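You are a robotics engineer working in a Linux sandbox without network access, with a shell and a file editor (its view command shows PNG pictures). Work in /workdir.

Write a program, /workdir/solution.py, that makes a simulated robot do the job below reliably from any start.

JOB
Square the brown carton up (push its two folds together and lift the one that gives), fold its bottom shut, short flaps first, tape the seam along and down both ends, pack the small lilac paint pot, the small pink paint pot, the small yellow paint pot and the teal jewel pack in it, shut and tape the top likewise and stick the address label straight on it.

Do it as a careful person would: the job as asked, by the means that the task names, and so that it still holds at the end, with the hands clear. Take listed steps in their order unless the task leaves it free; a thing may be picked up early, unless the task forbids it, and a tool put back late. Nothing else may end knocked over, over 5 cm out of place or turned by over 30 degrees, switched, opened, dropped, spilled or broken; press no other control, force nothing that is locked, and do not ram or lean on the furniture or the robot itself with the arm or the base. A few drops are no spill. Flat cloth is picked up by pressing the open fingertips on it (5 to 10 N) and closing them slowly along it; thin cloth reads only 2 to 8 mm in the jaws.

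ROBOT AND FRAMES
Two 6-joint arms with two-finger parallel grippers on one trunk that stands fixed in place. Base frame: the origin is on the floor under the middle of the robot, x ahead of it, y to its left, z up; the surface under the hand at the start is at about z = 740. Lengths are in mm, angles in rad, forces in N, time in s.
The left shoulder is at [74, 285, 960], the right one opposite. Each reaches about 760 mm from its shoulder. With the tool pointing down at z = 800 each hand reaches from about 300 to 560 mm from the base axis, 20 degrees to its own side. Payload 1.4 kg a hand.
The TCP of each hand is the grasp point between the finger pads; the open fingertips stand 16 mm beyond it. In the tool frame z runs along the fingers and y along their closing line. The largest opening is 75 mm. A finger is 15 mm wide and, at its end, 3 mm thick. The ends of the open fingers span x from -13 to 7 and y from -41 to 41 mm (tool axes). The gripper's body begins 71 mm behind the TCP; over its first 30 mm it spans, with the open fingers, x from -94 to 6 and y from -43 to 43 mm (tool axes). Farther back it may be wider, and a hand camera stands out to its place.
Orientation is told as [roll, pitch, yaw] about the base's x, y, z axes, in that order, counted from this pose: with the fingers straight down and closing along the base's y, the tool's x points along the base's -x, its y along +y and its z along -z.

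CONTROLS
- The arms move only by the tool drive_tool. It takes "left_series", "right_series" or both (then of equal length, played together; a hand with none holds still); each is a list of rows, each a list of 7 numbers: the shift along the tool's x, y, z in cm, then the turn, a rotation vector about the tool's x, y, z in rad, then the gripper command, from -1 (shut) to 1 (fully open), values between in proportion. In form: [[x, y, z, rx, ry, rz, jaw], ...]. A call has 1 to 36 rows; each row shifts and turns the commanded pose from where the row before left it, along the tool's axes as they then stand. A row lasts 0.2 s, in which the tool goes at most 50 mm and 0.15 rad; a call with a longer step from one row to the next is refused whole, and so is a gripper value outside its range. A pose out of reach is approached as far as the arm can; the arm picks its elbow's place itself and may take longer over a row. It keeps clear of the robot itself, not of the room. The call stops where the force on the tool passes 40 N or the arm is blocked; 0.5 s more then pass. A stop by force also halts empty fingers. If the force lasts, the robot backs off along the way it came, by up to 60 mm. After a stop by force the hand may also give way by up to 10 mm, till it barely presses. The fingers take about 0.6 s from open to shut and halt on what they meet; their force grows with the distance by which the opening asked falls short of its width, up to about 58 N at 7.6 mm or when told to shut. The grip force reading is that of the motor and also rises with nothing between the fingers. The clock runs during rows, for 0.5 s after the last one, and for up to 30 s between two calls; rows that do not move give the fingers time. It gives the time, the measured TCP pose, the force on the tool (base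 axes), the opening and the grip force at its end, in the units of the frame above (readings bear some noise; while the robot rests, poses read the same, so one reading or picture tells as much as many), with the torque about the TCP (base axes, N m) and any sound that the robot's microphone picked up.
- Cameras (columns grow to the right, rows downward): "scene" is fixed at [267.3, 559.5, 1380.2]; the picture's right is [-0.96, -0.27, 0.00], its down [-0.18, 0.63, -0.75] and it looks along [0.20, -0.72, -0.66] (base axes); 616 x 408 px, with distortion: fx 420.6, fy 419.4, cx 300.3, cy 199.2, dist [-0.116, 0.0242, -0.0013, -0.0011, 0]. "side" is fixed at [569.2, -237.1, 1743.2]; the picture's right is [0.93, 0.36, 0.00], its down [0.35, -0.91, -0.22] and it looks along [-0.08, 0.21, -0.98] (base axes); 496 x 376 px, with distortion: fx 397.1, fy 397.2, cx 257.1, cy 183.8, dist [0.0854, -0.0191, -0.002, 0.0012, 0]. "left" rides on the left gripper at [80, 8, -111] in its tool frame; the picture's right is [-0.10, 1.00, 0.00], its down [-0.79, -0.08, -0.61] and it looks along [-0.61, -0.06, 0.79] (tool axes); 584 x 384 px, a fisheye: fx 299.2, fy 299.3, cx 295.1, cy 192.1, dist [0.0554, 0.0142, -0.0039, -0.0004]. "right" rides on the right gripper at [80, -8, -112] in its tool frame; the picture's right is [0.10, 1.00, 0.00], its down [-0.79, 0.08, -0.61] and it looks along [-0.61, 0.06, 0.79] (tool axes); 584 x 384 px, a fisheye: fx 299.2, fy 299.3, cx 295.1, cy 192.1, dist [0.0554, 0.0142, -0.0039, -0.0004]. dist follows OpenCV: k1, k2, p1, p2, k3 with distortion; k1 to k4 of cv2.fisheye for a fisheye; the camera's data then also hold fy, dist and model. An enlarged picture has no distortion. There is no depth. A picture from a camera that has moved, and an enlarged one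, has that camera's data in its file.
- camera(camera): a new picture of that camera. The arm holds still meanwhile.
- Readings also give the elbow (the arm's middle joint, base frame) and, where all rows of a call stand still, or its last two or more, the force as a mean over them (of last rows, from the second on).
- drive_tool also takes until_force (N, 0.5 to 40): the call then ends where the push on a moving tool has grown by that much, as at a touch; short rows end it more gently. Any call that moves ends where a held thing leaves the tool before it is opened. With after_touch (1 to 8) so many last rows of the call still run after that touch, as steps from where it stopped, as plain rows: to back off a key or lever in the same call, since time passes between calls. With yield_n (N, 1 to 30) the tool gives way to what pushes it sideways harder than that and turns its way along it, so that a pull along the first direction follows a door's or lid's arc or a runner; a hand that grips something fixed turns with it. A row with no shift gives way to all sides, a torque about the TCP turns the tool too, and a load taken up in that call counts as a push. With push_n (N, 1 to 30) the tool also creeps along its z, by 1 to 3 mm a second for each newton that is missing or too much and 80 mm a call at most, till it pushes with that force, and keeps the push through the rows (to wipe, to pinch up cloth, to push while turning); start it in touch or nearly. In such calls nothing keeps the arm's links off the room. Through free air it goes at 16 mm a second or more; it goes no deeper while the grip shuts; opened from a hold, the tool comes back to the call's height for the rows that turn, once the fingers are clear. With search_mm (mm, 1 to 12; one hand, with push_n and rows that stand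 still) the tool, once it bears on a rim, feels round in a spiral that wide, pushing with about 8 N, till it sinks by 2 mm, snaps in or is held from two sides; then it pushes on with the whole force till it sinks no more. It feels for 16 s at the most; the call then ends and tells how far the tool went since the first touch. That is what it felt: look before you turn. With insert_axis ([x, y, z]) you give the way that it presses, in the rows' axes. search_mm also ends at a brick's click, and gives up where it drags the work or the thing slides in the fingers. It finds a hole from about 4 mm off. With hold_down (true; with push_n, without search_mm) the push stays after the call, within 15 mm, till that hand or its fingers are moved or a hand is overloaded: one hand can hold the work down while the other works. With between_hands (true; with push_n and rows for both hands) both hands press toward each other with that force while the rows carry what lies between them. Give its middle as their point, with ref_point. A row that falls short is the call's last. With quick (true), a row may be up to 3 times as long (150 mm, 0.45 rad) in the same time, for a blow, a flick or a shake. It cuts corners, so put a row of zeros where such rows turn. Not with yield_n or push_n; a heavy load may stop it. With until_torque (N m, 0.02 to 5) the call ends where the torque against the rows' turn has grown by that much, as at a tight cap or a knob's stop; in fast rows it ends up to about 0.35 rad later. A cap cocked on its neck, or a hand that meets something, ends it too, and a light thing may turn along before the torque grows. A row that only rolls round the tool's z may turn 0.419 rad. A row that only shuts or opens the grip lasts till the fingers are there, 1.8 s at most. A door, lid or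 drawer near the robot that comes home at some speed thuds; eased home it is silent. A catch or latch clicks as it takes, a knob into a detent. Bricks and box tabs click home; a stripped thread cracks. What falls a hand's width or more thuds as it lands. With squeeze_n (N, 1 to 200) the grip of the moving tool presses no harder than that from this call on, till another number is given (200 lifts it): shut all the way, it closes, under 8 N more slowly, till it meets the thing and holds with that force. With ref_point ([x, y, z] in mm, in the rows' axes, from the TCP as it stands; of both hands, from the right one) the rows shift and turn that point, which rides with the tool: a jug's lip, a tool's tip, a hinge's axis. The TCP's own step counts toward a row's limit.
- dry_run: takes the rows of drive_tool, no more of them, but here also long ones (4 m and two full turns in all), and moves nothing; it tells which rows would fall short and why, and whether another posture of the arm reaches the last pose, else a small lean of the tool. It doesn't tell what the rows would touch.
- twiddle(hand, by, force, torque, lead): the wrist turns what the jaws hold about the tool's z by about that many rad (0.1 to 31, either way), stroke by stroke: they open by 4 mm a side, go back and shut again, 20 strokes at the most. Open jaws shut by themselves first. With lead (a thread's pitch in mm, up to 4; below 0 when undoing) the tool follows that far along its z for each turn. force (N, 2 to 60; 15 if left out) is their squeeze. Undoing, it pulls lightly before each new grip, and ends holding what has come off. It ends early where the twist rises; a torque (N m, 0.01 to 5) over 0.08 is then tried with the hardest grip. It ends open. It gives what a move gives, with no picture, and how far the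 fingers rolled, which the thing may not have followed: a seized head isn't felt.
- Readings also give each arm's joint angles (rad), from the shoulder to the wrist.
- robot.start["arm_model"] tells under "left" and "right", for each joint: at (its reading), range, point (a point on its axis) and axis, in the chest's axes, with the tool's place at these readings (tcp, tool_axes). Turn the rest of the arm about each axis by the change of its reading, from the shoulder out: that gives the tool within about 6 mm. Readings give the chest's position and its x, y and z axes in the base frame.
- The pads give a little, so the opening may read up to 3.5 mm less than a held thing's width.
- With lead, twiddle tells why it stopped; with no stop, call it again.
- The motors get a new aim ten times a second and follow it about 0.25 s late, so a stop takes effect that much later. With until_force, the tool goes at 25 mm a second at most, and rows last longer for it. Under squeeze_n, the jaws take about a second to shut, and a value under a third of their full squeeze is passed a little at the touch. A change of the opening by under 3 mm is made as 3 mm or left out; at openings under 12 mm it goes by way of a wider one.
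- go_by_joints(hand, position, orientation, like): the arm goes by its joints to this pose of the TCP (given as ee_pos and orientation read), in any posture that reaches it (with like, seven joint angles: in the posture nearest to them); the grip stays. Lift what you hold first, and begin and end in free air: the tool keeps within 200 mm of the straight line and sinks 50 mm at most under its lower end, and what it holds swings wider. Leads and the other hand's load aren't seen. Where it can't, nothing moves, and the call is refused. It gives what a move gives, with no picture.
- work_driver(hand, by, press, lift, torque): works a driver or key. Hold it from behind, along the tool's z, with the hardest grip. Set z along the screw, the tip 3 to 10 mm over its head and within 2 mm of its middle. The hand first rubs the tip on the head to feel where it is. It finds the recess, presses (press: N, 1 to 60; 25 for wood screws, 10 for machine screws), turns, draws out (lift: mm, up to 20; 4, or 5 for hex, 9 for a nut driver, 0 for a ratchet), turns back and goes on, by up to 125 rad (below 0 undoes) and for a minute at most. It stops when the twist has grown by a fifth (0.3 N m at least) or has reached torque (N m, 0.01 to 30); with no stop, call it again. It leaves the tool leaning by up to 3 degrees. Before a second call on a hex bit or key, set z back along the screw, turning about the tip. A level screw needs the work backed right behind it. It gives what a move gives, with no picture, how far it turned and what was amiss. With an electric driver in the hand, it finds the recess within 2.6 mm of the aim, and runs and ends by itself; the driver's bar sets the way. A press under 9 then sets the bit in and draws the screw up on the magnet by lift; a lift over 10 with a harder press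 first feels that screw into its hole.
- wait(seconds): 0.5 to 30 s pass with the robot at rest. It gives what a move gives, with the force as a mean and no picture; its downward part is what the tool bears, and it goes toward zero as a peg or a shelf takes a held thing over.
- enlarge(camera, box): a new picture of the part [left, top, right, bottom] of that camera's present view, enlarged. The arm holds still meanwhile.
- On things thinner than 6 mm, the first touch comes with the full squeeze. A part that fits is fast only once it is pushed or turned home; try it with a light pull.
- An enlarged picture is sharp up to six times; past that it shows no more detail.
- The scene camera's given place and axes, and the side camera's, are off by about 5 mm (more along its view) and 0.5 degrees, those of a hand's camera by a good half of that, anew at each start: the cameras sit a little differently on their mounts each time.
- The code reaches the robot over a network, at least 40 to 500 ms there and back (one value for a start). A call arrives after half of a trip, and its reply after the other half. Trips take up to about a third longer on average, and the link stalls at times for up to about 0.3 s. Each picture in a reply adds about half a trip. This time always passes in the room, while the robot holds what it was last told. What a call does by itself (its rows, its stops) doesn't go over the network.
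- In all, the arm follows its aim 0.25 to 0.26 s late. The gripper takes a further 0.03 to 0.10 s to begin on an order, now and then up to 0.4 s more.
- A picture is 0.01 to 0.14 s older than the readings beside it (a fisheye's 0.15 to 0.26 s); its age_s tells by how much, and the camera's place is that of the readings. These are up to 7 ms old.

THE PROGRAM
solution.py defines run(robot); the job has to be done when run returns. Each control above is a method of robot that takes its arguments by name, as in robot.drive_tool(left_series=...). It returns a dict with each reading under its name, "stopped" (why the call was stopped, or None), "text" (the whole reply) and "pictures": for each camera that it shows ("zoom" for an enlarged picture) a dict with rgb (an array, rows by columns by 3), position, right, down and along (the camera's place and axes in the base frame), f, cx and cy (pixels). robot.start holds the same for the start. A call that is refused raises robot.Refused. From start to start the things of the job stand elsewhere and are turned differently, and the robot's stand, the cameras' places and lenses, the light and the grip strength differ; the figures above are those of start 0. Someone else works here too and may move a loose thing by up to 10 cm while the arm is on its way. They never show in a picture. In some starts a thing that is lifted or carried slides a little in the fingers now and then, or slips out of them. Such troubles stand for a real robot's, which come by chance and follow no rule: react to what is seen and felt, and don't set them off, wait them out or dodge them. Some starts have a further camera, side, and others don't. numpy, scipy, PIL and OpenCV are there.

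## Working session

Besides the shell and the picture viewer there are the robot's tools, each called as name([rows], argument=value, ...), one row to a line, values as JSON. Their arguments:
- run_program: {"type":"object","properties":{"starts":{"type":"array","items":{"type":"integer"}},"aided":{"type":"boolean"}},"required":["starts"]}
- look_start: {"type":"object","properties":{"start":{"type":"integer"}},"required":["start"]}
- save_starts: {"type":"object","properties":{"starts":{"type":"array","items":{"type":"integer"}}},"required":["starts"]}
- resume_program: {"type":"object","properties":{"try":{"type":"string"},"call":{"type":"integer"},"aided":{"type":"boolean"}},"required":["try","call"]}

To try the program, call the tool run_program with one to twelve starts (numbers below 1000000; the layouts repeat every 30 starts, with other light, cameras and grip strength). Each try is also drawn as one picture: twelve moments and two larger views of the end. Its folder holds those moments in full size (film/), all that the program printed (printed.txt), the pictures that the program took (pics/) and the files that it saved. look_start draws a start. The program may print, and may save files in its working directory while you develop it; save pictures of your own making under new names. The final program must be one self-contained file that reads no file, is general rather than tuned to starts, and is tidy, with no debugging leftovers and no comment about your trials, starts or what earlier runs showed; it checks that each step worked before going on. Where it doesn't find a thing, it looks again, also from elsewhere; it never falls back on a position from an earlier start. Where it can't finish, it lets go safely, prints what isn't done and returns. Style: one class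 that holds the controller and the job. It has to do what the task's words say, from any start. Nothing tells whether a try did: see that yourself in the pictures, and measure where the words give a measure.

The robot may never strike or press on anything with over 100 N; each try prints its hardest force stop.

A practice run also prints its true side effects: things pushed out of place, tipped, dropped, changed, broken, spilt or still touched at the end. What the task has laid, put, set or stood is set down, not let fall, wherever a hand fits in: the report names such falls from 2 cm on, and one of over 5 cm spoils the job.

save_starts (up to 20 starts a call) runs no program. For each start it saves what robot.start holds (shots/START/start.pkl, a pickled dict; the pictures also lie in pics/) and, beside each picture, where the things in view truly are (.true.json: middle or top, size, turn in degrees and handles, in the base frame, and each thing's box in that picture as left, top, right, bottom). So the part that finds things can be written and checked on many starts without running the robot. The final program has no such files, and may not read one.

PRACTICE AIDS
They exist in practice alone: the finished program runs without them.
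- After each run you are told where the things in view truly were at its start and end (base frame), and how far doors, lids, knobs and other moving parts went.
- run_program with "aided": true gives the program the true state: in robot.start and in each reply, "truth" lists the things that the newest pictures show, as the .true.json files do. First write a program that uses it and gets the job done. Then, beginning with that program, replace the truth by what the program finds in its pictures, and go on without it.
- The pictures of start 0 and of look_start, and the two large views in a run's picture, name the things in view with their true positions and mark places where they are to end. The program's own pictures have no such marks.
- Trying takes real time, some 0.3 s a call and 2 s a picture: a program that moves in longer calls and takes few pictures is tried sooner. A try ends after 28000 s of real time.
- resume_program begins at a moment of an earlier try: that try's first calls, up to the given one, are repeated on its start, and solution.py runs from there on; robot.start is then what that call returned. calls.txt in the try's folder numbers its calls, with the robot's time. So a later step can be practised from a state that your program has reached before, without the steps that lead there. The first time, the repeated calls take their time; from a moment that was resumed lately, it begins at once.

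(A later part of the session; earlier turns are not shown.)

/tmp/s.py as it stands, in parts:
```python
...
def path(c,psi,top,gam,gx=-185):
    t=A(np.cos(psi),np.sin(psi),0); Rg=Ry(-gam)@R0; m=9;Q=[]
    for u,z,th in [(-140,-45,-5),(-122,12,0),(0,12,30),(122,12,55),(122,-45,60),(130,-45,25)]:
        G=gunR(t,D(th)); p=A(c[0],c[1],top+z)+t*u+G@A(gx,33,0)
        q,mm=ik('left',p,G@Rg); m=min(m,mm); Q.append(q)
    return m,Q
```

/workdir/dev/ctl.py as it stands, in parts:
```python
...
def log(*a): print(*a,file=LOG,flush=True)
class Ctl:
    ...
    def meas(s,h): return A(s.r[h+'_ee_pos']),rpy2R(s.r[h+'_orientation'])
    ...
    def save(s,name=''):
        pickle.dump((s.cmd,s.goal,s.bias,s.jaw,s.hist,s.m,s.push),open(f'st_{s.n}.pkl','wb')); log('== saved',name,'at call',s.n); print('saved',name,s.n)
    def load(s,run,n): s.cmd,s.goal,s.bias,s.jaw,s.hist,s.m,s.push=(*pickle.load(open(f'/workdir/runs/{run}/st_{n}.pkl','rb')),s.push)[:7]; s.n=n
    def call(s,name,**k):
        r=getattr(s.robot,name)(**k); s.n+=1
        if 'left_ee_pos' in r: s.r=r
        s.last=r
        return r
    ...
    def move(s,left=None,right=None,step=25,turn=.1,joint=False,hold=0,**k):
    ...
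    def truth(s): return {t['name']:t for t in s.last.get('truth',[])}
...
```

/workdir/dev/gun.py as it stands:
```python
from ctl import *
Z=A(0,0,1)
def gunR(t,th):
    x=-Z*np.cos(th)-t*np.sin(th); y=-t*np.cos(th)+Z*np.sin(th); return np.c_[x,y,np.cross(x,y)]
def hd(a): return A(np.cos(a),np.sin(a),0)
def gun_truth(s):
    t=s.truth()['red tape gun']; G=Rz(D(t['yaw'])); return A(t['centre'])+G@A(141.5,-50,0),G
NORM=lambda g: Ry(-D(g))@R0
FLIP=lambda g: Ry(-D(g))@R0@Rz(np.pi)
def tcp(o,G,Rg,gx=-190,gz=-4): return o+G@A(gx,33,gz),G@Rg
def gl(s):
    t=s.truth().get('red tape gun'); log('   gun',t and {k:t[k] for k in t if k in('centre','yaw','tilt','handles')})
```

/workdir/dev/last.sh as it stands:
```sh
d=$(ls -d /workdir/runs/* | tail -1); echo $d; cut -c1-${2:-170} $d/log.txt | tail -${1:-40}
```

View /workdir/v/a.png

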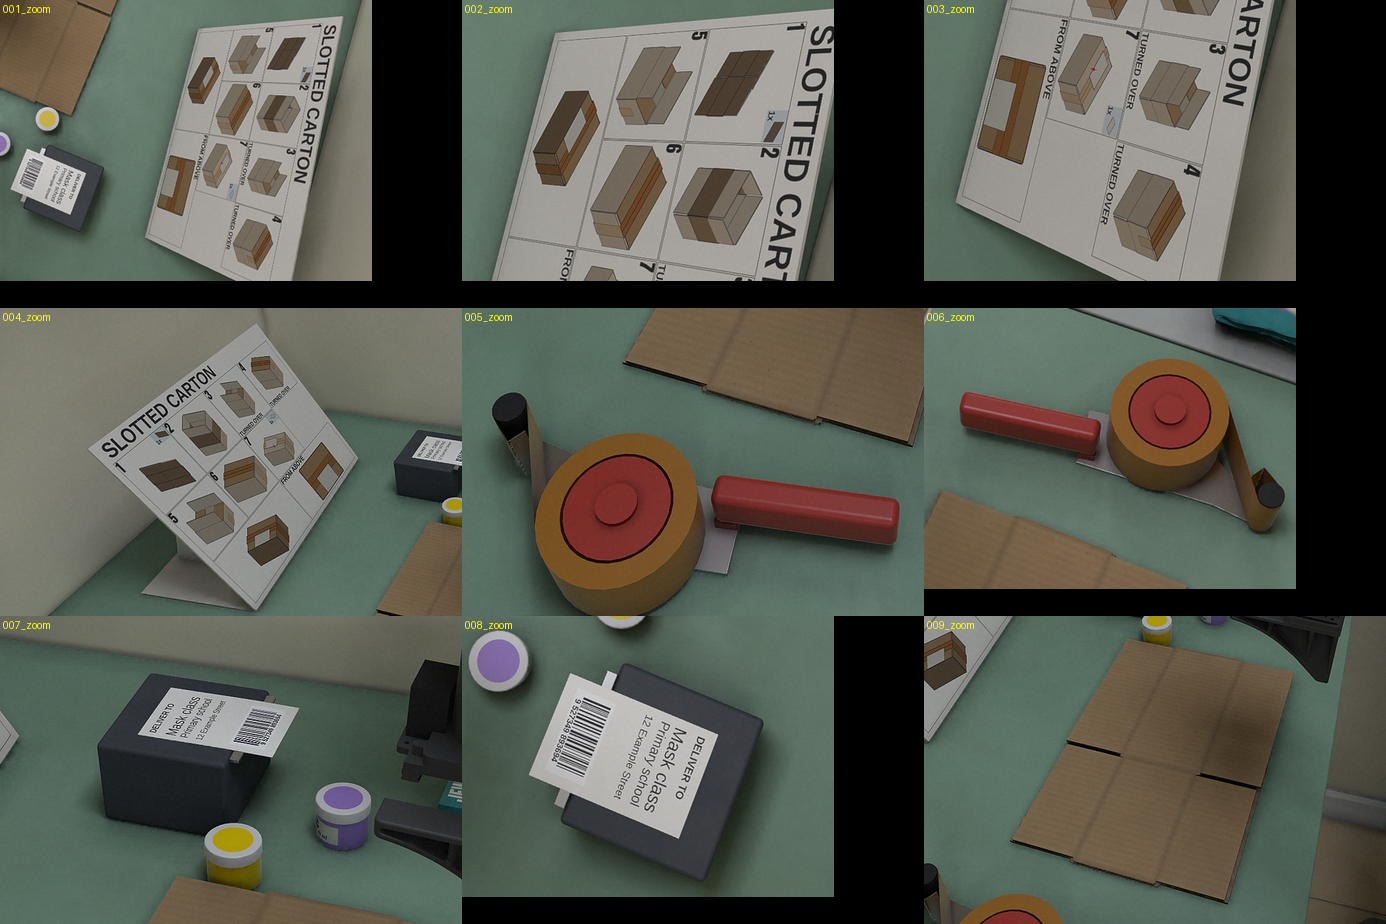

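View /workdir/v/z.png

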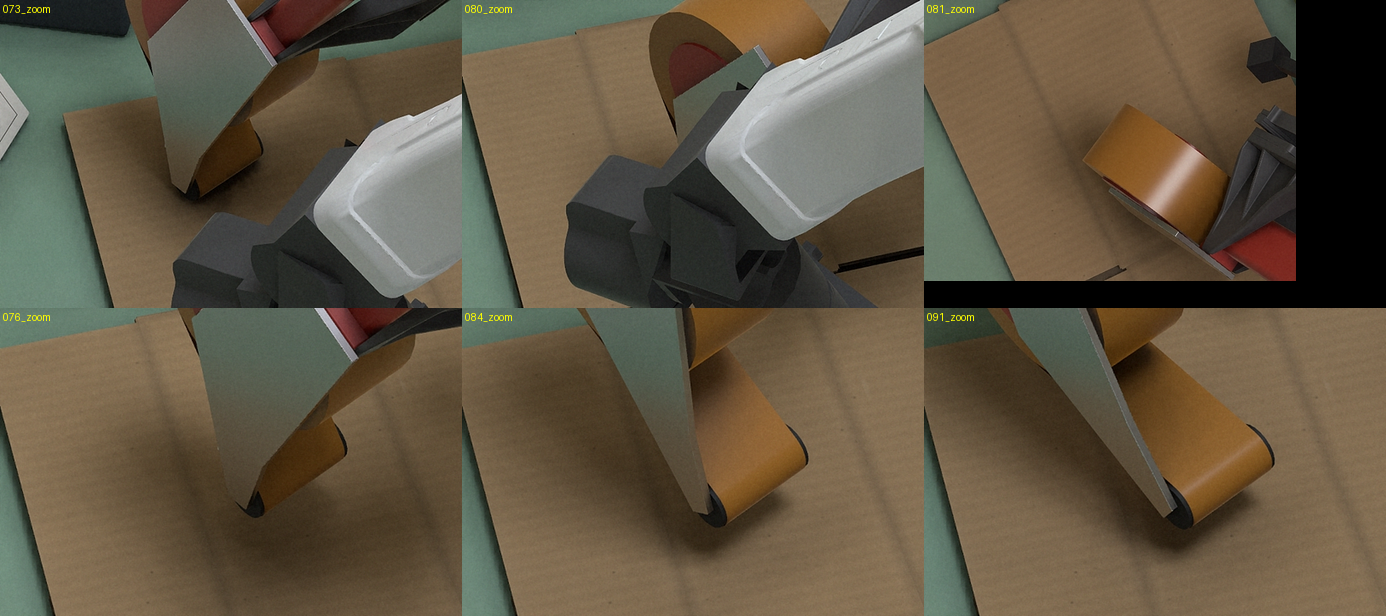

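```bash
cd /workdir; cat runs/026_start24/solution.py; cat runs/026_start24/log.txt | cut -c1-220 | tail -30; cat runs/025_start24/solution.py; cat runs/021_start24/solution.py
```

```text
import sys; sys.path.insert(0,'/workdir/dev')
from gun import *
def run(robot):
    s=Ctl(robot); s.load('025_start24',58); Y=Rz(D(14)); o=A(414,35,740); s.verbose=False
    P=lambda x,y,z: o+Y@A(x,y,z)
    RL=Y@Rx(D(-42))@Ry(D(-20))@R0; RR=Y@Rx(D(42))@Ry(D(-20))@R0
    def pinch(x,z,gap,f,**k):
        s.move(left=(P(x,110+gap,z)-RL@A(0,0,16),RL,0,Y@A(0,-f,0)),right=(P(x,-112-gap,z)-RR@A(0,0,16),RR,0,Y@A(0,f,0)),**k); s.report(H); s.angles()
    pinch(-35,150,50,0,joint=True); pinch(-35,28,25,0); pinch(-35,28,3,0,step=8); pinch(-35,28,3,5)
    for z in (60,100,140,160,172):
        pinch(-35,z,3,5,step=12)
        if z in(100,172): s.cam('scene')
    pinch(-35,158,3,5,step=5); pinch(-35,158,3,0);  pinch(-35,160,30,0); s.cam('scene'); s.cam('side'); s.angles(); s.save()
    for n,t in s.truth().items():
        if 'carton' in n: log(n,{k:v for k,v in t.items() if k in('centre','top','size','yaw','tilt','pivot','handles')})
#66 r at [404.6 -93.  891.3] err [-0.4  3.1  0.1] rot [ 0.4 -0.2  0.5] F [ 0.2 -4.3 -2.5] w 0.0 29.9
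   T:  bb=0 fb=0 lb=0 rb=0 lt=0 rt=0 bw=92 lw=87 rw=87 | ton [386, 29, 832] yaw -77 tilt 45
#67 l at [345.6 144.7 910.4] err [ 0.6  0.1 -0.8] rot [-0.  -0.7  0. ] F [-0.4  3.7 -4.4] w 0.0 36.9
#67 r at [405.9 -92.7 911.7] err [0.9 3.4 0.5] rot [ 0.4 -0.4  0.5] F [ 0.2 -4.5 -1.5] w 0.0 30.1
   T:  bb=0 fb=0 lb=0 rb=0 lt=0 rt=0 bw=92 lw=87 rw=87 | ton [376, 27, 850] yaw -78 tilt 59
#68 l at [345.  144.4 922. ] err [ 0.  -0.2 -1.2] rot [-0.  -0.5 -0. ] F [-1.   3.8 -4.1] w 0.0 37.5
#68 r at [403.4 -93.6 923.8] err [-1.6  2.5  0.6] rot [ 0.3 -0.1  0.5] F [ 0.7 -4.  -2.5] w 0.0 30.6
   T:  bb=0 fb=0 lb=0 rb=0 lt=0 rt=0 bw=92 lw=87 rw=87 | ton [350, 21, 870] yaw -80 tilt 91
#70 l at [344.7 143.5 909.7] err [-0.3 -1.1  0.5] rot [-0.  -0.5 -0. ] F [-1.2  4.4  4.5] w 0.0 37.2
#70 r at [401.5 -94.8 911.2] err [-3.5  1.3  2. ] rot [0.1 0.3 0.3] F [ 1.  -3.8  2.7] w 0.0 29.7
   T:  bb=0 fb=0 lb=0 rb=0 ft=0 lt=0 rt=0 lw=88 rw=88 | ton [350, 20, 866] yaw -80 tilt 90
#71 l at [344.6 144.6 907. ] err [-0.4 -0.  -2.2] rot [ 0.2 -0.2  0.1] F [0.7 0.9 2.9] w 0.0 37.3
#71 r at [402.7 -96.4 908.6] err [-2.3 -0.3 -0.6] rot [-0.1  0.3  0.2] F [ 0.1 -0.7  2.3] w 0.0 30.7
   T:  fb=0 lb=0 rb=0 ft=0 lt=0 rt=0 bw=91 lw=88 rw=88 | ton [350, 20, 866] yaw -80 tilt 90
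#72 l at [339.7 171.2 911. ] err [ 1.3  0.4 -0.2] rot [ 0.4 -0.1  0.9] F [ 4.1 -1.3  0.9] w 0.0 36.7
#72 r at [ 413.7 -124.2  911.9] err [ 2.2 -1.9  0.7] rot [-0.2 -0.2 -0.9] F [-4.8  0.6 -0.7] w 0.0 30.2
   T:  bb=0 fb=0 lb=0 rb=0 ft=0 lt=0 rt=0 lw=88 rw=88 | ton [350, 20, 866] yaw -80 tilt 90
   T:  bb=0 fb=0 lb=0 rb=0 ft=0 lt=0 rt=0 lw=88 rw=88 | ton [350, 20, 866] yaw -80 tilt 90
== saved  at call 74
brown carton {'centre': [350.0, 20.0, 866.0], 'size': [220.0, 101.0, 4.0], 'yaw': -80.0, 'tilt': 90}
brown carton inside {'top': [426.0, 34.0, 911.0], 'size': [208.0, 138.0], 'yaw': -80.0}
brown carton right bottom flap {'centre': [446.0, -78.0, 951.0], 'handles': [[423.0, -82.0, 981.0]], 'pivot': [446.0, -78.0, 913.0]}
brown carton right wall {'centre': [446.0, -78.0, 866.0], 'pivot': [372.0, -88.0, 866.0]}
brown carton left wall {'centre': [406.0, 142.0, 866.0], 'pivot': [481.0, 152.0, 866.0]}
brown carton left bottom flap {'centre': [406.0, 142.0, 951.0], 'handles': [[430.0, 146.0, 981.0]], 'pivot': [406.0, 142.0, 913.0]}
brown carton left top flap {'centre': [406.0, 142.0, 782.0], 'handles': [[406.0, 142.0, 752.0]], 'pivot': [406.0, 142.0, 820.0]}
brown carton right top flap {'centre': [446.0, -78.0, 782.0], 'handles': [[446.0, -78.0, 752.0]], 'pivot': [446.0, -78.0, 820.0]}
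brown carton front bottom flap {'centre': [351.0, 20.0, 955.0], 'handles': [[344.0, 55.0, 985.0]], 'pivot': [350.0, 20.0, 917.0]}
brown carton front top flap {'centre': [351.0, 20.0, 778.0], 'handles': [[351.0, 20.0, 748.0]], 'pivot': [350.0, 20.0, 816.0]}
brown carton back bottom flap {'centre': [502.0, 44.0, 955.0], 'handles': [[509.0, 9.0, 985.0]], 'pivot': [502.0, 44.0, 917.0]}
import sys; sys.path.insert(0,'/workdir/dev')
from gun import *
def run(robot):
    s=Ctl(robot); s.load('024_start24',41); Y=Rz(D(18)); o=A(409,34,740); s.verbose=False
    P=lambda x,y,z: o+Y@A(x,y,z)
    C=lambda a: P(0,-110-150*np.cos(D(a)),150*np.sin(D(a)))
    RC=Y@Ry(D(-15))@Rx(D(25))@R0
    K=lambda a,dy=0,dz=0: C(a)+Y@A(0,20+dy,-9+dz)-RC@A(0,0,16)
    def release():
        s.move(right=[(K(c,-3,-2),RC) for c in range(125,94,-5)],step=10); s.angles()
        s.move(right=[(K(90,0,5),RC),(K(90,-30,5),RC)],step=5); s.angles()
        s.move(right=[(K(90,-60,5),RC),(K(90,-110,5),RC)],step=5); s.angles(); s.call('wait',seconds=20); s.angles()
    def again():
        a=s.truth()['brown carton back wall']['now']; a=180-a
        s.move(left=[(P(0,160,80),Y@Rx(D(-52))@R0),(P(0,135,9),None),(P(0,120,9),None)],right=[(K(a,-20,5),RC),(K(a,0,0),RC)])
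        s.move(right=[(K(b,8,-10),RC) for b in (80,90,100,108)],step=10); s.angles()
        s.move(left=[(P(0,190,60),None),(P(-100,330,200),R0)])
    s.move(right=[(K(c,0,-12),RC) for c in (115,120,125,128)],step=10); s.angles(); release(); s.save()
    again(); s.move(right=[(K(c,0,-12),RC) for c in (115,120,125,128)],step=10); s.angles()
    for _ in range(3): s.call('wait',seconds=30); s.report(['right'])
    release(); s.cam('scene'); s.save()
import sys; sys.path.insert(0,'/workdir/dev')
from gun import *
def run(robot):
    s=Ctl(robot); s.load('020_start24',40)
    p,R=s.goal['right']
    s.move(right=(p-A(0,0,45),R),step=10); s.grip('right',50); s.cam('right'); o,G=gun_truth(s)
    p,R=tcp(o,G,FLIP(0),-180,-4); s.move(right=(p,R),step=10); s.settle('right'); s.grip('right',0)
    s.m['loadright']=(4.3,A(70,0,0))
    s.move(right=(p+A(0,0,150),R),step=15); s.cam('right'); gl(s)
    t=hd(D(135)); o=A(510,-120,764)
    s.move(right=tcp(o+Z*60,gunR(t,D(30)),FLIP(0),-180),joint=True); s.move(left=(A(330,100,800),Rz(D(-45))@Rx(D(-25))@R0,0),joint=True); s.settle('right'); s.cam('scene'); gl(s); s.save()
    s.move(left=(A(330,100,760),None,0,A(0,0,-10)),step=10)
    for dz in (30,15,5,-5,-15):
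        s.move(right=tcp(o+Z*dz,gunR(t,D(30)),FLIP(0),-180),step=8)
    s.zoom('scene',o,50); s.save()
    for u in (20,40,60,90,120):
        s.move(right=tcp(o-Z*15+t*u,gunR(t,D(30)),FLIP(0),-180),step=8)
    s.zoom('scene',o+t*60,50); s.zoom('side',o+t*60,50); s.save()
```

```bash
cd /workdir; cat > dev/box.py <<'E'
from gun import *
import itertools
TIP=A(0,0,16)
def boxT(s):
    t=s.truth().get('brown carton inside')
    return (A(t['top']),t['yaw']) if t else None
def bl(s,*a):
    T=s.truth(); o=''
    for n,t in sorted(T.items(),key=lambda x:x[0].split()[::-1]):
        if 'now' in t: o+=' '+''.join(w[0] for w in n.split()[2:]).rstrip('f')+'=%d'%t['now']
    t=T.get('brown carton inside'); c=T.get('brown carton')
    log(f'#{s.n}',*a,'T:',o,t and (t['top'],t['yaw']),c and c.get('tilt'),s.r['stopped'] or '')
def marg(h,poses): return min(ik(h,p[0],p[1])[1] for p in poses)
def scan(h,fn,*ranges,top=6):
    out=sorted(((round(marg(h,fn(*a)),2),a) for a in itertools.product(*ranges)),reverse=True)
    return out[:top]
E
cat > /tmp/a.py <<'E'
import sys; sys.path.insert(0,'/workdir/dev')
from box import *
o=A(410,10,740)
for yaw in (10,45):
  Y=Rz(D(yaw))
  for h,sg in (('left',1),('right',-1)):
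    print(yaw,h,'pinch')
    for a in (30,42,55):
        print(a,[(b,round(marg(h,[(o+Y@A(0,sg*112,z)-(R:=Y@Rx(-sg*D(a))@Ry(-D(b))@R0)@TIP,R) for z in(130,170)]),2)) for b in (-15,0,15,30,45)])
Y=Rz(D(45))
def dirR(az,tilt,roll): return Rz(D(az))@Ry(-D(tilt))@R0@Rz(D(roll))
for h,pt in (('left',(0,112,236)),('left',(0,50,170)),('right',(0,-112,236)),('right',(0,-50,170)),('left',(77,0,240)),('left',(15,0,180)),('right',(-77,0,240)),('right',(-15,0,180))):
    P=o+Y@A(pt); print(h,pt,P)
    for tilt in (0,15,30,45,60,75):
        print('  tilt',tilt,[az for az in range(-180,180,15) if ik(h,P-dirR(az,tilt,0)@TIP,dirR(az,tilt,0))[1]>.05])
E
cd /tmp && python3 a.py
```

```text
10 left pinch
30 [(-15, np.float64(0.33)), (0, np.float64(0.7)), (15, np.float64(0.92)), (30, np.float64(0.66)), (45, np.float64(0.45))]
42 [(-15, np.float64(0.43)), (0, np.float64(0.85)), (15, np.float64(0.78)), (30, np.float64(0.53)), (45, np.float64(0.32))]
55 [(-15, np.float64(0.51)), (0, np.float64(0.62)), (15, np.float64(0.66)), (30, np.float64(0.4)), (45, np.float64(0.21))]
10 right pinch
30 [(-15, np.float64(-0.31)), (0, np.float64(0.34)), (15, np.float64(0.8)), (30, np.float64(0.96)), (45, np.float64(0.67))]
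42 [(-15, np.float64(-0.25)), (0, np.float64(0.39)), (15, np.float64(0.84)), (30, np.float64(0.9)), (45, np.float64(0.61))]
55 [(-15, np.float64(-0.33)), (0, np.float64(0.4)), (15, np.float64(0.6)), (30, np.float64(0.72)), (45, np.float64(0.55))]
45 left pinch
30 [(-15, np.float64(0.79)), (0, np.float64(0.67)), (15, np.float64(0.61)), (30, np.float64(0.45)), (45, np.float64(0.2))]
42 [(-15, np.float64(0.59)), (0, np.float64(0.45)), (15, np.float64(0.38)), (30, np.float64(0.39)), (45, np.float64(0.2))]
55 [(-15, np.float64(0.4)), (0, np.float64(0.24)), (15, np.float64(0.16)), (30, np.float64(0.17)), (45, np.float64(0.22))]
45 right pinch
30 [(-15, -1.16), (0, -0.7), (15, -0.14), (30, 0.5), (45, np.float64(0.81))]
42 [(-15, -1.3), (0, -0.86), (15, -0.31), (30, 0.34), (45, np.float64(0.63))]
55 [(-15, -1.45), (0, -1.04), (15, -0.51), (30, 0.17), (45, np.float64(0.45))]
left (0, 112, 236) [330.8  89.2 976. ]
  tilt 0 [-150, -135, -120, -105, -90, -75, -60, -45, -30, -15, 0, 15, 30, 45, 60, 75]
  tilt 15 [-135, -120, -105, -90, -75, -60, -45, -30, -15, 0, 15, 30, 45, 60]
  tilt 30 [-120, -105, -90, -75, -60, -45, -30, -15, 0, 15, 30, 45]
  tilt 45 [-120, -105, -90, -75, -60, -45, -30, -15, 0, 15, 30, 45]
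  tilt 60 [-105, -90, -75, -60, -45, -30, -15, 0, 15, 30]
  tilt 75 [-105, -90, -75, -60, -45, -30, -15, 0, 15, 30]
left (0, 50, 170) [374.6  45.4 910. ]
  tilt 0 [-150, -135, -120, -105, -90, -75, -60, -45, -30, -15, 0, 15, 30, 45, 60, 75]
  tilt 15 [-150, -135, -120, -105, -90, -75, -60, -45, -30, -15, 0, 15, 30, 45, 60]
  tilt 30 [-135, -120, -105, -90, -75, -60, -45, -30, -15, 0, 15, 30, 45, 60]
  tilt 45 [-120, -105, -90, -75, -60, -45, -30, -15, 0, 15, 30, 45]
  tilt 60 [-120, -105, -90, -75, -60, -45, -30, -15, 0, 15, 30]
  tilt 75 [-105, -90, -75, -60, -45, -30, -15, 0, 15, 30]
right (0, -112, 236) [489.2 -69.2 976. ]
  tilt 0 []
  tilt 15 []
  tilt 30 [-30, -15, 0, 15, 30, 45, 60, 75, 90]
  tilt 45 [-30, -15, 0, 15, 30, 45, 60, 75, 90]
  tilt 60 [-30, -15, 0, 15, 30, 45, 60, 75, 90]
  tilt 75 [-30, -15, 0, 15, 30, 45, 60, 75, 90]
right (0, -50, 170) [445.4 -25.4 910. ]
  tilt 0 [-75, -60, 135, 150]
  tilt 15 [-45, -30, -15, 0, 15, 30, 45, 60, 75, 90, 105, 120]
  tilt 30 [-45, -30, -15, 0, 15, 30, 45, 60, 75, 90, 105, 120]
  tilt 45 [-45, -30, -15, 0, 15, 30, 45, 60, 75, 90, 105]
  tilt 60 [-30, -15, 0, 15, 30, 45, 60, 75, 90, 105]
  tilt 75 [-30, -15, 0, 15, 30, 45, 60, 75, 90, 105]
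left (77, 0, 240) [464.4  64.4 980. ]
  tilt 0 []
  tilt 15 [-45, -30, -15]
  tilt 30 [-90, -75, -60, -45, -30, -15, 0, 15, 30]
  tilt 45 [-90, -75, -60, -45, -30, -15, 0, 15, 30]
  tilt 60 [-90, -75, -60, -45, -30, -15, 0, 15, 30]
  tilt 75 [-90, -75, -60, -45, -30, -15, 0, 15, 30]
left (15, 0, 180) [420.6  20.6 920. ]
  tilt 0 [-150, -135, -120, 45, 60, 75]
  tilt 15 [-120, -105, -90, -75, -60, -45, -30, -15, 0, 15, 30, 45]
  tilt 30 [-120, -105, -90, -75, -60, -45, -30, -15, 0, 15, 30, 45]
  tilt 45 [-120, -105, -90, -75, -60, -45, -30, -15, 0, 15, 30, 45]
  tilt 60 [-105, -90, -75, -60, -45, -30, -15, 0, 15, 30]
  tilt 75 [-105, -90, -75, -60, -45, -30, -15, 0, 15, 30]
right (-77, 0, 240) [355.6 -44.4 980. ]
  tilt 0 [-75, -60, 150]
  tilt 15 [-30, -15, 0, 15, 30, 45, 60, 75, 90, 105, 120]
  tilt 30 [-30, -15, 0, 15, 30, 45, 60, 75, 90, 105, 120]
  tilt 45 [-30, -15, 0, 15, 30, 45, 60, 75, 90, 105, 120]
  tilt 60 [-30, -15, 0, 15, 30, 45, 60, 75, 90, 105]
  tilt 75 [-30, -15, 0, 15, 30, 45, 60, 75, 90, 105]
right (-15, 0, 180) [399.4  -0.6 920. ]
  tilt 0 [-75, -60, -45, 120, 135, 150]
  tilt 15 [-45, -30, -15, 0, 15, 30, 45, 60, 75, 90, 105, 120, 135]
  tilt 30 [-45, -30, -15, 0, 15, 30, 45, 60, 75, 90, 105, 120]
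  tilt 45 [-30, -15, 0, 15, 30, 45, 60, 75, 90, 105, 120]
  tilt 60 [-30, -15, 0, 15, 30, 45, 60, 75, 90, 105, 120]
  tilt 75 [-30, -15, 0, 15, 30, 45, 60, 75, 90, 105]
```

```bash
cd /workdir; cat >> dev/box.py <<'E'
def dirR(az,tilt,roll=0): return Rz(D(az))@Ry(-D(tilt))@R0@Rz(D(roll))
class Flap:
    """hinge point o, inward unit e, hand orientation R (or fn of angle), tool contact c"""
    def __init__(f,h,o,e,R,r=63,c=A(-3,0,16),off=2): f.h,f.o,f.e,f.R,f.r,f.c,f.off=h,o,e,R,r,c,off
    def tip(f,a,F=0,d=0,r=None):
        R=f.R(a) if callable(f.R) else f.R; a=D(a); u=f.e*np.sin(a)+Z*np.cos(a); n=f.e*np.cos(a)-Z*np.sin(a)
        return f.o+u*(r or f.r)-n*(f.off+d)-R@f.c,R,0,n*F
    def where(f,s):
        p,R=s.meas(f.h); v=p+R@f.c-f.o; a=np.arctan2(v@f.e,v[2]); n=f.e*np.cos(a)-Z*np.sin(a)
        return A(np.degrees(a),np.hypot(v@f.e,v[2]),v@np.cross(Z,f.e),-s.F(f.h)@n)
def fold(s,fl,a,end,F=2,n=30,da=6,fmax=16):
    for i in range(n):
        s.move(**{f.h:f.tip(a+da,F) for f in fl},step=10)
        w=[f.where(s) for f in fl]; bl(s,F,*w)
        b=np.mean([x[0] for x in w]); F=round(float(np.clip(F+(a+da-b)*.25,0,fmax)),1); a=b
        if a>end: break
    return a,F
E
cat > solution.py <<'E'
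import sys; sys.path.insert(0,'/workdir/dev')
from box import *
def run(robot):
    s=Ctl(robot); s.load('028_start24',96); Y=Rz(D(10)); o=A(426,32,917); s.verbose=False
    ex=Y[:,0]
    L=Flap('left',o+ex*77+Y[:,1]*30,-ex,dirR(-80,55),off=6); R=Flap('right',o-ex*77-Y[:,1]*0,ex,dirR(10,50),c=A(-8,0,16))
    s.move(left=(o+Y@A(0,200,130),dirR(-80,55)),right=(o+Y@A(-60,-200,130),dirR(60,55)),joint=True)
    s.move(left=(L.tip(0,d=25)[0]+Z*50,L.R),right=(R.tip(0,d=25)[0]+Z*50,R.R),joint=True)
    s.move(left=L.tip(0,d=25),right=R.tip(0,d=25)); s.move(left=L.tip(0),right=R.tip(0),step=10); s.cam('scene'); bl(s)
    a,F=fold(s,[L,R],0,45); s.cam('scene'); s.save()
    a,F=fold(s,[L,R],a,78,F,n=15); s.cam('scene'); s.cam('side'); s.save()
E
python3 - <<'E'
import sys; sys.path.insert(0,'/workdir/dev')
import os; os.chdir('/tmp')
from box import *
Y=Rz(D(10)); o=A(426,32,917);ex=Y[:,0]
L=Flap('left',o+ex*77+Y[:,1]*30,-ex,dirR(-80,55),off=6); R=Flap('right',o-ex*77-Y[:,1]*0,ex,dirR(10,50),c=A(-8,0,16))
for f in L,R: print([round(float(marg(f.h,[f.tip(a,d=d)])),2) for a,d in ((0,25),(0,0),(45,0),(90,0))],marg(f.h,[(f.tip(0,d=25)[0]+Z*50,f.R)]))
E
```

```text
[0.58, 0.68, 0.71, 0.72] 0.31439085679397183
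[0.88, 0.91, 0.97, 0.99] 0.7812278137863524
```

resume_program(try="028_start24", call=96, aided=true)

```text
start 24: the program ran to its end; ended at 300 s after 53 calls; force stops 0; side effects: class carton back bottom is still touched; class carton front bottom is still touched; picture: runs/029_start24/film.png
truly, at the start (base frame, mm): brown carton middle [411.0, 33.0, 742.0], turned -72.0 degrees; small lilac paint pot middle [312.0, -321.0, 759.0], turned 157.0 degrees; brown carton inside top [368.0, 19.0, 818.0], turned -72.0 degrees; small pink paint pot middle [469.0, -315.0, 759.0], turned -79.0 degrees; small yellow paint pot middle [297.0, -185.0, 759.0], turned -104.0 degrees; teal jewel pack middle [377.0, -411.0, 753.0], turned 26.0 degrees; address label middle [601.0, -312.0, 815.0], turned -96.0 degrees; brown carton left bottom flap middle [319.0, 39.0, 748.0], turned to 0.0 degrees (shut 90.0, open 0.0); brown carton front bottom flap middle [326.0, 5.0, 742.0], turned to 0.0 degrees (shut 90.0, open 0.0); brown carton left wall middle [400.0, 66.0, 748.0], turned to 2.0 degrees (shut 90.0, open 0.0); brown carton back bottom flap middle [374.0, -138.0, 751.0], turned to 0.0 degrees (shut 90.0, open 0.0); brown carton right bottom flap middle [388.0, -170.0, 744.0], turned to -0.0 degrees (shut 90.0, open 0.0); brown carton back wall middle [458.0, -110.0, 751.0], turned to 178.0 degrees (shut 90.0, open 0.0); brown carton left top flap middle [480.0, 93.0, 748.0], turned to 0.0 degrees (shut 90.0, open 0.0); brown carton front top flap middle [495.0, 61.0, 742.0], turned to 0.0 degrees (shut 90.0, open 0.0); label feeder middle [627.0, -314.0, 777.0], turned -96.0 degrees
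truly, at the end (base frame, mm): brown carton middle [375.0, -20.0, 866.0], turned -56.0 degrees; small lilac paint pot middle [312.0, -321.0, 759.0], turned 157.0 degrees; brown carton inside top [438.0, 24.0, 911.0], turned -56.0 degrees; small pink paint pot middle [469.0, -315.0, 759.0], turned -79.0 degrees; small yellow paint pot middle [297.0, -185.0, 759.0], turned -104.0 degrees; teal jewel pack middle [377.0, -411.0, 753.0], turned 26.0 degrees; address label middle [601.0, -312.0, 815.0], turned -96.0 degrees; brown carton front bottom flap middle [378.0, -18.0, 955.0], turned to 5.1 degrees (shut 90.0, open 0.0); brown carton back bottom flap middle [500.0, 65.0, 955.0], turned to 4.4 degrees (shut 90.0, open 0.0); brown carton left bottom flap middle [394.0, 88.0, 931.0], turned to 62.0 degrees (shut 90.0, open 0.0); brown carton back wall middle [502.0, 67.0, 866.0], turned to 90.3 degrees (shut 90.0, open 0.0); brown carton right bottom flap middle [484.0, -43.0, 935.0], turned to 55.4 degrees (shut 90.0, open 0.0); brown carton left wall middle [375.0, 116.0, 866.0], turned to 89.7 degrees (shut 90.0, open 0.0); brown carton front top flap middle [375.0, -20.0, 778.0], turned to 0.2 degrees (shut 90.0, open 0.0); brown carton back top flap middle [502.0, 67.0, 778.0], turned to 0.1 degrees (shut 90.0, open 0.0); brown carton left top flap middle [375.0, 116.0, 782.0], turned to 0.0 degrees (shut 90.0, open 0.0)
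truly, parts that move: brown carton left bottom flap turns from 90 (shut) to 0 (open) degrees: 0 at the start, 0 to 121.2 on the way, 62 at the end; brown carton front bottom flap turns from 90 (shut) to 0 (open) degrees: 0 at the start, 0 to 5.1 on the way, 5.1 at the end; brown carton left wall turns from 90 (shut) to 0 (open) degrees: 2 at the start, 2 to 90.2 on the way, 89.7 at the end; brown carton back bottom flap turns from 90 (shut) to 0 (open) degrees: 0 at the start, 0 to 5 on the way, 4.4 at the end; brown carton right bottom flap turns from 90 (shut) to 0 (open) degrees: -0 at the start, -0 to 107.9 on the way, 55.4 at the end; brown carton back wall turns from 90 (shut) to 0 (open) degrees: 178 at the start, 89.8 to 178 on the way, 90.3 at the end; brown carton left top flap turns from 90 (shut) to 0 (open) degrees: 0 at the start, 0 to 0 on the way, 0 at the end; brown carton front top flap turns from 90 (shut) to 0 (open) degrees: 0 at the start, 0 to 0.4 on the way, 0.2 at the end
saved  132
saved  149
```

```bash
cd /workdir; dev/last.sh 45 200; ls runs/029*/pics
```

```text
/workdir/runs/029_start24
#104 3.3 [ 7.2 58.  -2.7  9.1] [ 9.9 59.1 -8.6  7. ] T:  bb=4 fb=4 lb=62 rb=54 bt=0 ft=0 bw=90 lw=89 rw=89 ([437.0, 19.0, 911.0], -62.0) 90 
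#105 4.4 [ 7.5 57.9 -4.1  8.7] [ 12.3  57.1 -10.3   8.3] T:  bb=4 fb=4 lb=62 rb=54 bt=0 ft=0 bw=90 lw=89 rw=89 ([438.0, 20.0, 911.0], -62.0) 90 
#106 5.6 [ 8.3 57.7 -4.1 10.9] [ 13.   55.3 -11.5   8.8] T:  bb=4 fb=4 lb=62 rb=54 bt=0 ft=0 bw=90 lw=89 rw=89 ([438.0, 20.0, 911.0], -62.0) 90 
#107 6.9 [ 9.2 57.7 -4.9 11.8] [ 14.5  53.5 -13.1   9.6] T:  bb=4 fb=4 lb=62 rb=54 bt=0 ft=0 bw=90 lw=89 rw=89 ([438.0, 21.0, 911.0], -61.0) 90 
#108 8.1 [ 9.6 57.5 -4.9 12.3] [ 16.5  51.6 -16.2  10.1] T:  bb=4 fb=4 lb=62 rb=54 bt=0 ft=0 bw=90 lw=89 rw=89 ([438.0, 21.0, 911.0], -61.0) 90 
#109 9.3 [10.5 57.4 -5.3 12.6] [ 18.5  47.2 -18.8  11.1] T:  bb=4 fb=4 lb=62 rb=54 bt=0 ft=0 bw=90 lw=89 rw=89 ([438.0, 21.0, 911.0], -61.0) 90 
#110 10.4 [11.6 57.5 -5.8 14.1] [ 20.6  43.5 -21.7  11. ] T:  bb=4 fb=4 lb=62 rb=54 bt=0 ft=0 bw=89 lw=90 rw=90 ([438.0, 21.0, 911.0], -61.0) 90 
#111 11.5 [14.4 57.9 -8.1 15.7] [ 21.8  40.2 -24.8  12.6] T:  bb=5 fb=4 lb=62 rb=54 bt=0 ft=0 bw=89 lw=90 rw=90 ([437.0, 22.0, 911.0], -59.0) 90 
#112 12.5 [18.  56.5 -9.6 13.6] [ 25.6  36.6 -30.7  12.3] T:  bb=5 fb=4 lb=62 rb=54 bt=0 ft=0 bw=89 lw=90 rw=90 ([436.0, 21.0, 911.0], -58.0) 90 
#113 13.1 [ 19.6  53.2 -10.9  17.7] [ 26.1  36.4 -31.   14.8] T:  bb=5 fb=4 lb=62 rb=54 bt=0 ft=0 bw=89 lw=90 rw=90 ([436.0, 21.0, 911.0], -57.0) 90 
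#114 14.3 [ 21.2  50.7 -11.9  18.6] [ 26.6  36.3 -31.2  16.1] T:  bb=5 fb=4 lb=62 rb=54 bt=0 ft=0 bw=89 lw=90 rw=90 ([436.0, 21.0, 911.0], -57.0) 90 
#115 15.5 [ 22.6  49.  -12.8  18.5] [ 26.9  36.2 -31.5  18.7] T:  bb=5 fb=4 lb=62 rb=54 bt=0 ft=0 bw=89 lw=90 rw=90 ([436.0, 21.0, 911.0], -57.0) 90 
#116 16.0 [ 23.3  47.7 -13.8  17.5] [ 28.2  36.2 -31.6  18.7] T:  bb=4 fb=4 lb=62 rb=54 bt=0 ft=0 bw=90 lw=90 rw=90 ([437.0, 22.0, 911.0], -57.0) 90 
#117 16.0 [ 24.1  46.2 -14.8  18.9] [ 28.7  36.  -31.7  19. ] T:  bb=4 fb=4 lb=62 rb=54 bt=0 ft=0 bw=90 lw=90 rw=90 ([437.0, 22.0, 911.0], -57.0) 90 
#118 16.0 [ 24.2  45.4 -15.2  20.3] [ 29.5  35.5 -32.   20. ] T:  bb=4 fb=4 lb=62 rb=54 bt=0 ft=0 bw=90 lw=89 rw=89 ([437.0, 22.0, 911.0], -57.0) 90 
#119 16.0 [ 24.2  45.5 -15.5  20.4] [ 29.8  35.6 -32.1  19.2] T:  bb=4 fb=4 lb=62 rb=54 bt=0 ft=0 bw=90 lw=89 rw=89 ([437.0, 23.0, 911.0], -57.0) 90 
#120 16.0 [ 24.3  45.5 -15.6  20.6] [ 29.9  35.7 -32.2  19.8] T:  bb=4 fb=4 lb=62 rb=54 bt=0 ft=0 bw=90 lw=89 rw=89 ([437.0, 23.0, 911.0], -57.0) 90 
#121 16.0 [ 24.3  45.5 -15.7  20.5] [ 30.   35.7 -32.1  20.1] T:  bb=4 fb=4 lb=62 rb=54 bt=0 ft=0 bw=90 lw=89 rw=89 ([437.0, 23.0, 911.0], -57.0) 90 
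#122 16.0 [ 24.2  45.4 -16.   19.3] [ 30.1  35.7 -32.1  19.9] T:  bb=4 fb=4 lb=62 rb=54 bt=0 ft=0 bw=90 lw=89 rw=89 ([437.0, 23.0, 911.0], -56.0) 90 
#123 16.0 [ 24.2  45.4 -16.1  19.8] [ 30.2  35.8 -32.1  19.7] T:  bb=4 fb=4 lb=62 rb=54 bt=0 ft=0 bw=90 lw=89 rw=89 ([437.0, 23.0, 911.0], -56.0) 90 
#124 16.0 [ 24.1  45.4 -16.2  19.8] [ 30.9  36.  -31.8  20.1] T:  bb=4 fb=4 lb=62 rb=54 bt=0 ft=0 bw=90 lw=89 rw=89 ([437.0, 23.0, 911.0], -56.0) 90 
#125 16.0 [ 24.1  45.4 -16.2  19.3] [ 31.   36.1 -31.9  19.7] T:  bb=4 fb=4 lb=62 rb=54 bt=0 ft=0 bw=90 lw=89 rw=89 ([437.0, 23.0, 911.0], -56.0) 90 
#126 16.0 [ 24.1  45.4 -16.3  20. ] [ 31.   36.1 -31.8  20. ] T:  bb=4 fb=4 lb=62 rb=54 bt=0 ft=0 bw=90 lw=89 rw=89 ([437.0, 23.0, 911.0], -56.0) 90 
#127 16.0 [ 24.   45.3 -16.3  19.9] [ 31.1  36.1 -31.8  19.7] T:  bb=4 fb=4 lb=62 rb=55 bt=0 ft=0 bw=90 lw=89 rw=89 ([437.0, 23.0, 911.0], -56.0) 90 
#128 16.0 [ 24.   45.3 -16.3  19.5] [ 31.1  36.1 -31.8  19.6] T:  bb=4 fb=4 lb=62 rb=55 bt=0 ft=0 bw=90 lw=89 rw=89 ([437.0, 23.0, 911.0], -56.0) 90 
#129 16.0 [ 24.   45.3 -16.4  19.5] [ 31.3  36.2 -31.8  19.5] T:  bb=4 fb=4 lb=62 rb=55 bt=0 ft=0 bw=90 lw=89 rw=89 ([438.0, 23.0, 911.0], -56.0) 90 
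#130 16.0 [ 23.9  45.1 -16.6  19.8] [ 31.4  36.2 -31.9  19.7] T:  bb=4 fb=4 lb=62 rb=55 bt=0 ft=0 bw=90 lw=89 rw=89 ([438.0, 23.0, 911.0], -56.0) 90 
#131 16.0 [ 23.9  45.1 -16.6  19.2] [ 31.6  36.2 -32.   20.2] T:  bb=4 fb=4 lb=62 rb=55 bt=0 ft=0 bw=90 lw=89 rw=89 ([438.0, 23.0, 911.0], -56.0) 90 
== saved  at call 132
#133 16.0 [ 23.9  45.1 -16.7  20.9] [ 31.5  36.2 -32.3  19.4] T:  bb=4 fb=5 lb=62 rb=55 bt=0 ft=0 bw=90 lw=89 rw=89 ([438.0, 23.0, 911.0], -56.0) 90 
#134 16.0 [ 23.9  45.  -16.7  19.2] [ 31.5  36.2 -32.3  19.3] T:  bb=4 fb=5 lb=62 rb=55 bt=0 ft=0 bw=90 lw=89 rw=89 ([438.0, 23.0, 911.0], -56.0) 90 
#135 16.0 [ 23.9  45.  -16.7  18.9] [ 31.6  36.2 -32.4  19.2] T:  bb=4 fb=5 lb=62 rb=55 bt=0 ft=0 bw=90 lw=89 rw=89 ([438.0, 23.0, 911.0], -56.0) 90 
#136 16.0 [ 23.9  45.1 -16.7  20.6] [ 31.6  36.2 -32.4  18.9] T:  bb=4 fb=5 lb=62 rb=55 bt=0 ft=0 bw=90 lw=89 rw=89 ([438.0, 23.0, 911.0], -56.0) 90 
#137 16.0 [ 23.9  45.1 -16.7  20.3] [ 31.8  36.2 -32.4  18.9] T:  bb=4 fb=5 lb=62 rb=55 bt=0 ft=0 bw=90 lw=89 rw=89 ([438.0, 23.0, 911.0], -56.0) 90 
#138 16.0 [ 23.9  45.1 -16.7  20.9] [ 31.8  36.2 -32.4  19.4] T:  bb=4 fb=5 lb=62 rb=55 bt=0 ft=0 bw=90 lw=89 rw=89 ([438.0, 23.0, 911.0], -56.0) 90 
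#139 16.0 [ 23.9  45.1 -16.7  20.8] [ 31.9  36.3 -32.4  19.1] T:  bb=4 fb=5 lb=62 rb=55 bt=0 ft=0 bw=90 lw=89 rw=89 ([438.0, 23.0, 911.0], -56.0) 90 
#140 16.0 [ 23.8  45.1 -16.8  20.5] [ 31.9  36.3 -32.4  19.1] T:  bb=4 fb=5 lb=62 rb=55 bt=0 ft=0 bw=90 lw=89 rw=89 ([438.0, 23.0, 911.0], -56.0) 90 
#141 16.0 [ 23.8  45.1 -16.8  20.8] [ 32.   36.4 -32.4  18.8] T:  bb=4 fb=5 lb=62 rb=55 bt=0 ft=0 bw=90 lw=89 rw=89 ([438.0, 24.0, 911.0], -56.0) 90 
#142 16.0 [ 23.8  45.1 -17.   19.9] [ 32.   36.4 -32.4  18.4] T:  bb=4 fb=5 lb=62 rb=55 bt=0 ft=0 bw=90 lw=89 rw=89 ([438.0, 24.0, 911.0], -56.0) 90 
#143 16.0 [ 23.8  45.1 -16.9  20.1] [ 32.2  36.4 -32.4  17.3] T:  bb=4 fb=5 lb=62 rb=55 bt=0 ft=0 bw=90 lw=89 rw=89 ([438.0, 24.0, 911.0], -56.0) 90 
#144 16.0 [ 23.8  45.1 -17.   19.9] [ 32.1  36.4 -32.5  18.6] T:  bb=4 fb=5 lb=62 rb=55 bt=0 ft=0 bw=90 lw=89 rw=89 ([438.0, 24.0, 911.0], -56.0) 90 
#145 16.0 [ 23.8  45.1 -17.   20.8] [ 32.1  36.4 -32.6  18.7] T:  bb=4 fb=5 lb=62 rb=55 bt=0 ft=0 bw=90 lw=89 rw=89 ([438.0, 24.0, 911.0], -56.0) 90 
#146 16.0 [ 23.8  45.1 -17.   20.3] [ 32.   36.5 -32.7  18.8] T:  bb=4 fb=5 lb=62 rb=55 bt=0 ft=0 bw=90 lw=89 rw=89 ([438.0, 24.0, 911.0], -56.0) 90 
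#147 16.0 [ 23.8  45.  -17.1  18.2] [ 32.   36.6 -32.6  18.1] T:  bb=4 fb=5 lb=62 rb=55 bt=0 ft=0 bw=90 lw=89 rw=89 ([438.0, 24.0, 911.0], -56.0) 90 
== saved  at call 149
133_scene.json
133_scene.png
165_scene.json
165_scene.png
181_scene.json
181_scene.png
182_side.json
182_side.png
```

```bash
cd /workdir; cat > solution.py <<'E'
import sys; sys.path.insert(0,'/workdir/dev')
from box import *
def run(robot):
    s=Ctl(robot); s.load('028_start24',95); Y=Rz(D(10)); o=A(426,32,913); s.verbose=False
    ey=Y[:,1]
    tl=lambda a: np.interp(a,[90,130],[50,15])
    L=Flap('left',o+ey*111.8,-ey,lambda a: dirR(-80,tl(a)),r=60,c=A(-3,0,16)); R=Flap('right',o-ey*111.8,ey,lambda a: dirR(100,tl(a)),r=60,c=A(-3,0,16))
    def go(a,F): s.move(left=L.tip(a,F),right=R.tip(a,F),step=10); bl(s,a,L.where(s),R.where(s))
    def out():
        s.move(left=[L.tip(a) for a in (130,110,90,70,50,30)],right=[R.tip(a) for a in (130,110,90,70,50,30)],step=10); bl(s,'out')
    for a in (105,115,125,135,145,155): go(a,5)
    s.cam('scene'); s.save(); out(); s.call('wait',seconds=20); bl(s)
    s.move(left=[L.tip(a,4) for a in (70,90,110,130,150)],right=[R.tip(a,4) for a in (70,90,110,130,150)],step=10); go(155,5)
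    for _ in range(4): s.call('wait',seconds=30); bl(s)
    out(); s.call('wait',seconds=20); bl(s); s.call('wait',seconds=30); bl(s); s.cam('scene'); s.save()
E
```

```text
(no output)
```

resume_program(try="028_start24", call=95, aided=true)

```text
start 24: the program ran to its end; ended at 463 s after 19 calls; force stops 0; side effects: class carton left bottom is still touched; class carton right bottom is still touched; picture: runs/030_start24/film.png
truly, at the start (base frame, mm): brown carton middle [411.0, 33.0, 742.0], turned -72.0 degrees; small lilac paint pot middle [312.0, -321.0, 759.0], turned 157.0 degrees; brown carton inside top [368.0, 19.0, 818.0], turned -72.0 degrees; small pink paint pot middle [469.0, -315.0, 759.0], turned -79.0 degrees; small yellow paint pot middle [297.0, -185.0, 759.0], turned -104.0 degrees; teal jewel pack middle [377.0, -411.0, 753.0], turned 26.0 degrees; address label middle [601.0, -312.0, 815.0], turned -96.0 degrees; brown carton left bottom flap middle [319.0, 39.0, 748.0], turned to 0.0 degrees (shut 90.0, open 0.0); brown carton front bottom flap middle [326.0, 5.0, 742.0], turned to 0.0 degrees (shut 90.0, open 0.0); brown carton left wall middle [400.0, 66.0, 748.0], turned to 2.0 degrees (shut 90.0, open 0.0); brown carton back bottom flap middle [374.0, -138.0, 751.0], turned to 0.0 degrees (shut 90.0, open 0.0); brown carton right bottom flap middle [388.0, -170.0, 744.0], turned to -0.0 degrees (shut 90.0, open 0.0); brown carton back wall middle [458.0, -110.0, 751.0], turned to 178.0 degrees (shut 90.0, open 0.0); brown carton left top flap middle [480.0, 93.0, 748.0], turned to 0.0 degrees (shut 90.0, open 0.0); brown carton front top flap middle [495.0, 61.0, 742.0], turned to 0.0 degrees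 (shut 90.0, open 0.0); label feeder middle [627.0, -314.0, 777.0], turned -96.0 degrees
truly, at the end (base frame, mm): brown carton middle [360.0, 21.0, 866.0], turned -78.0 degrees; small lilac paint pot middle [312.0, -321.0, 759.0], turned 157.0 degrees; brown carton inside top [435.0, 37.0, 911.0], turned -78.0 degrees; small pink paint pot middle [469.0, -315.0, 759.0], turned -79.0 degrees; small yellow paint pot middle [297.0, -185.0, 759.0], turned -104.0 degrees; teal jewel pack middle [377.0, -411.0, 753.0], turned 26.0 degrees; address label middle [601.0, -312.0, 815.0], turned -96.0 degrees; brown carton left bottom flap middle [417.0, 124.0, 883.0], turned to 142.7 degrees (shut 90.0, open 0.0); brown carton right bottom flap middle [453.0, -47.0, 885.0], turned to 137.9 degrees (shut 90.0, open 0.0); brown carton left wall middle [412.0, 147.0, 866.0], turned to 90.6 degrees (shut 90.0, open 0.0); brown carton right wall middle [459.0, -72.0, 866.0], turned to 90.6 degrees (shut 90.0, open 0.0); brown carton back wall middle [510.0, 55.0, 866.0], turned to 89.4 degrees (shut 90.0, open 0.0); brown carton front bottom flap middle [360.0, 21.0, 955.0], turned to 0.3 degrees (shut 90.0, open 0.0); brown carton left top flap middle [412.0, 147.0, 782.0], turned to -0.0 degrees (shut 90.0, open 0.0); brown carton right top flap middle [458.0, -72.0, 782.0], turned to 0.0 degrees (shut 90.0, open 0.0); brown carton back bottom flap middle [510.0, 55.0, 955.0], turned to -0.0 degrees (shut 90.0, open 0.0)
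truly, parts that move: brown carton left bottom flap turns from 90 (shut) to 0 (open) degrees: 0 at the start, 0 to 168.2 on the way, 142.7 at the end; brown carton front bottom flap turns from 90 (shut) to 0 (open) degrees: 0 at the start, 0 to 0.3 on the way, 0.3 at the end; brown carton left wall turns from 90 (shut) to 0 (open) degrees: 2 at the start, 2 to 90.7 on the way, 90.6 at the end; brown carton back bottom flap turns from 90 (shut) to 0 (open) degrees: 0 at the start, 0 to 0 on the way, -0 at the end; brown carton right bottom flap turns from 90 (shut) to 0 (open) degrees: -0 at the start, -0 to 164.5 on the way, 137.9 at the end; brown carton back wall turns from 90 (shut) to 0 (open) degrees: 178 at the start, 89.3 to 178 on the way, 89.4 at the end; brown carton left top flap turns from 90 (shut) to 0 (open) degrees: 0 at the start, 0 to 0 on the way, -0 at the end; brown carton front top flap turns from 90 (shut) to 0 (open) degrees: 0 at the start, -0.7 to 0.1 on the way, -0.7 at the end
saved  102
saved  114
```

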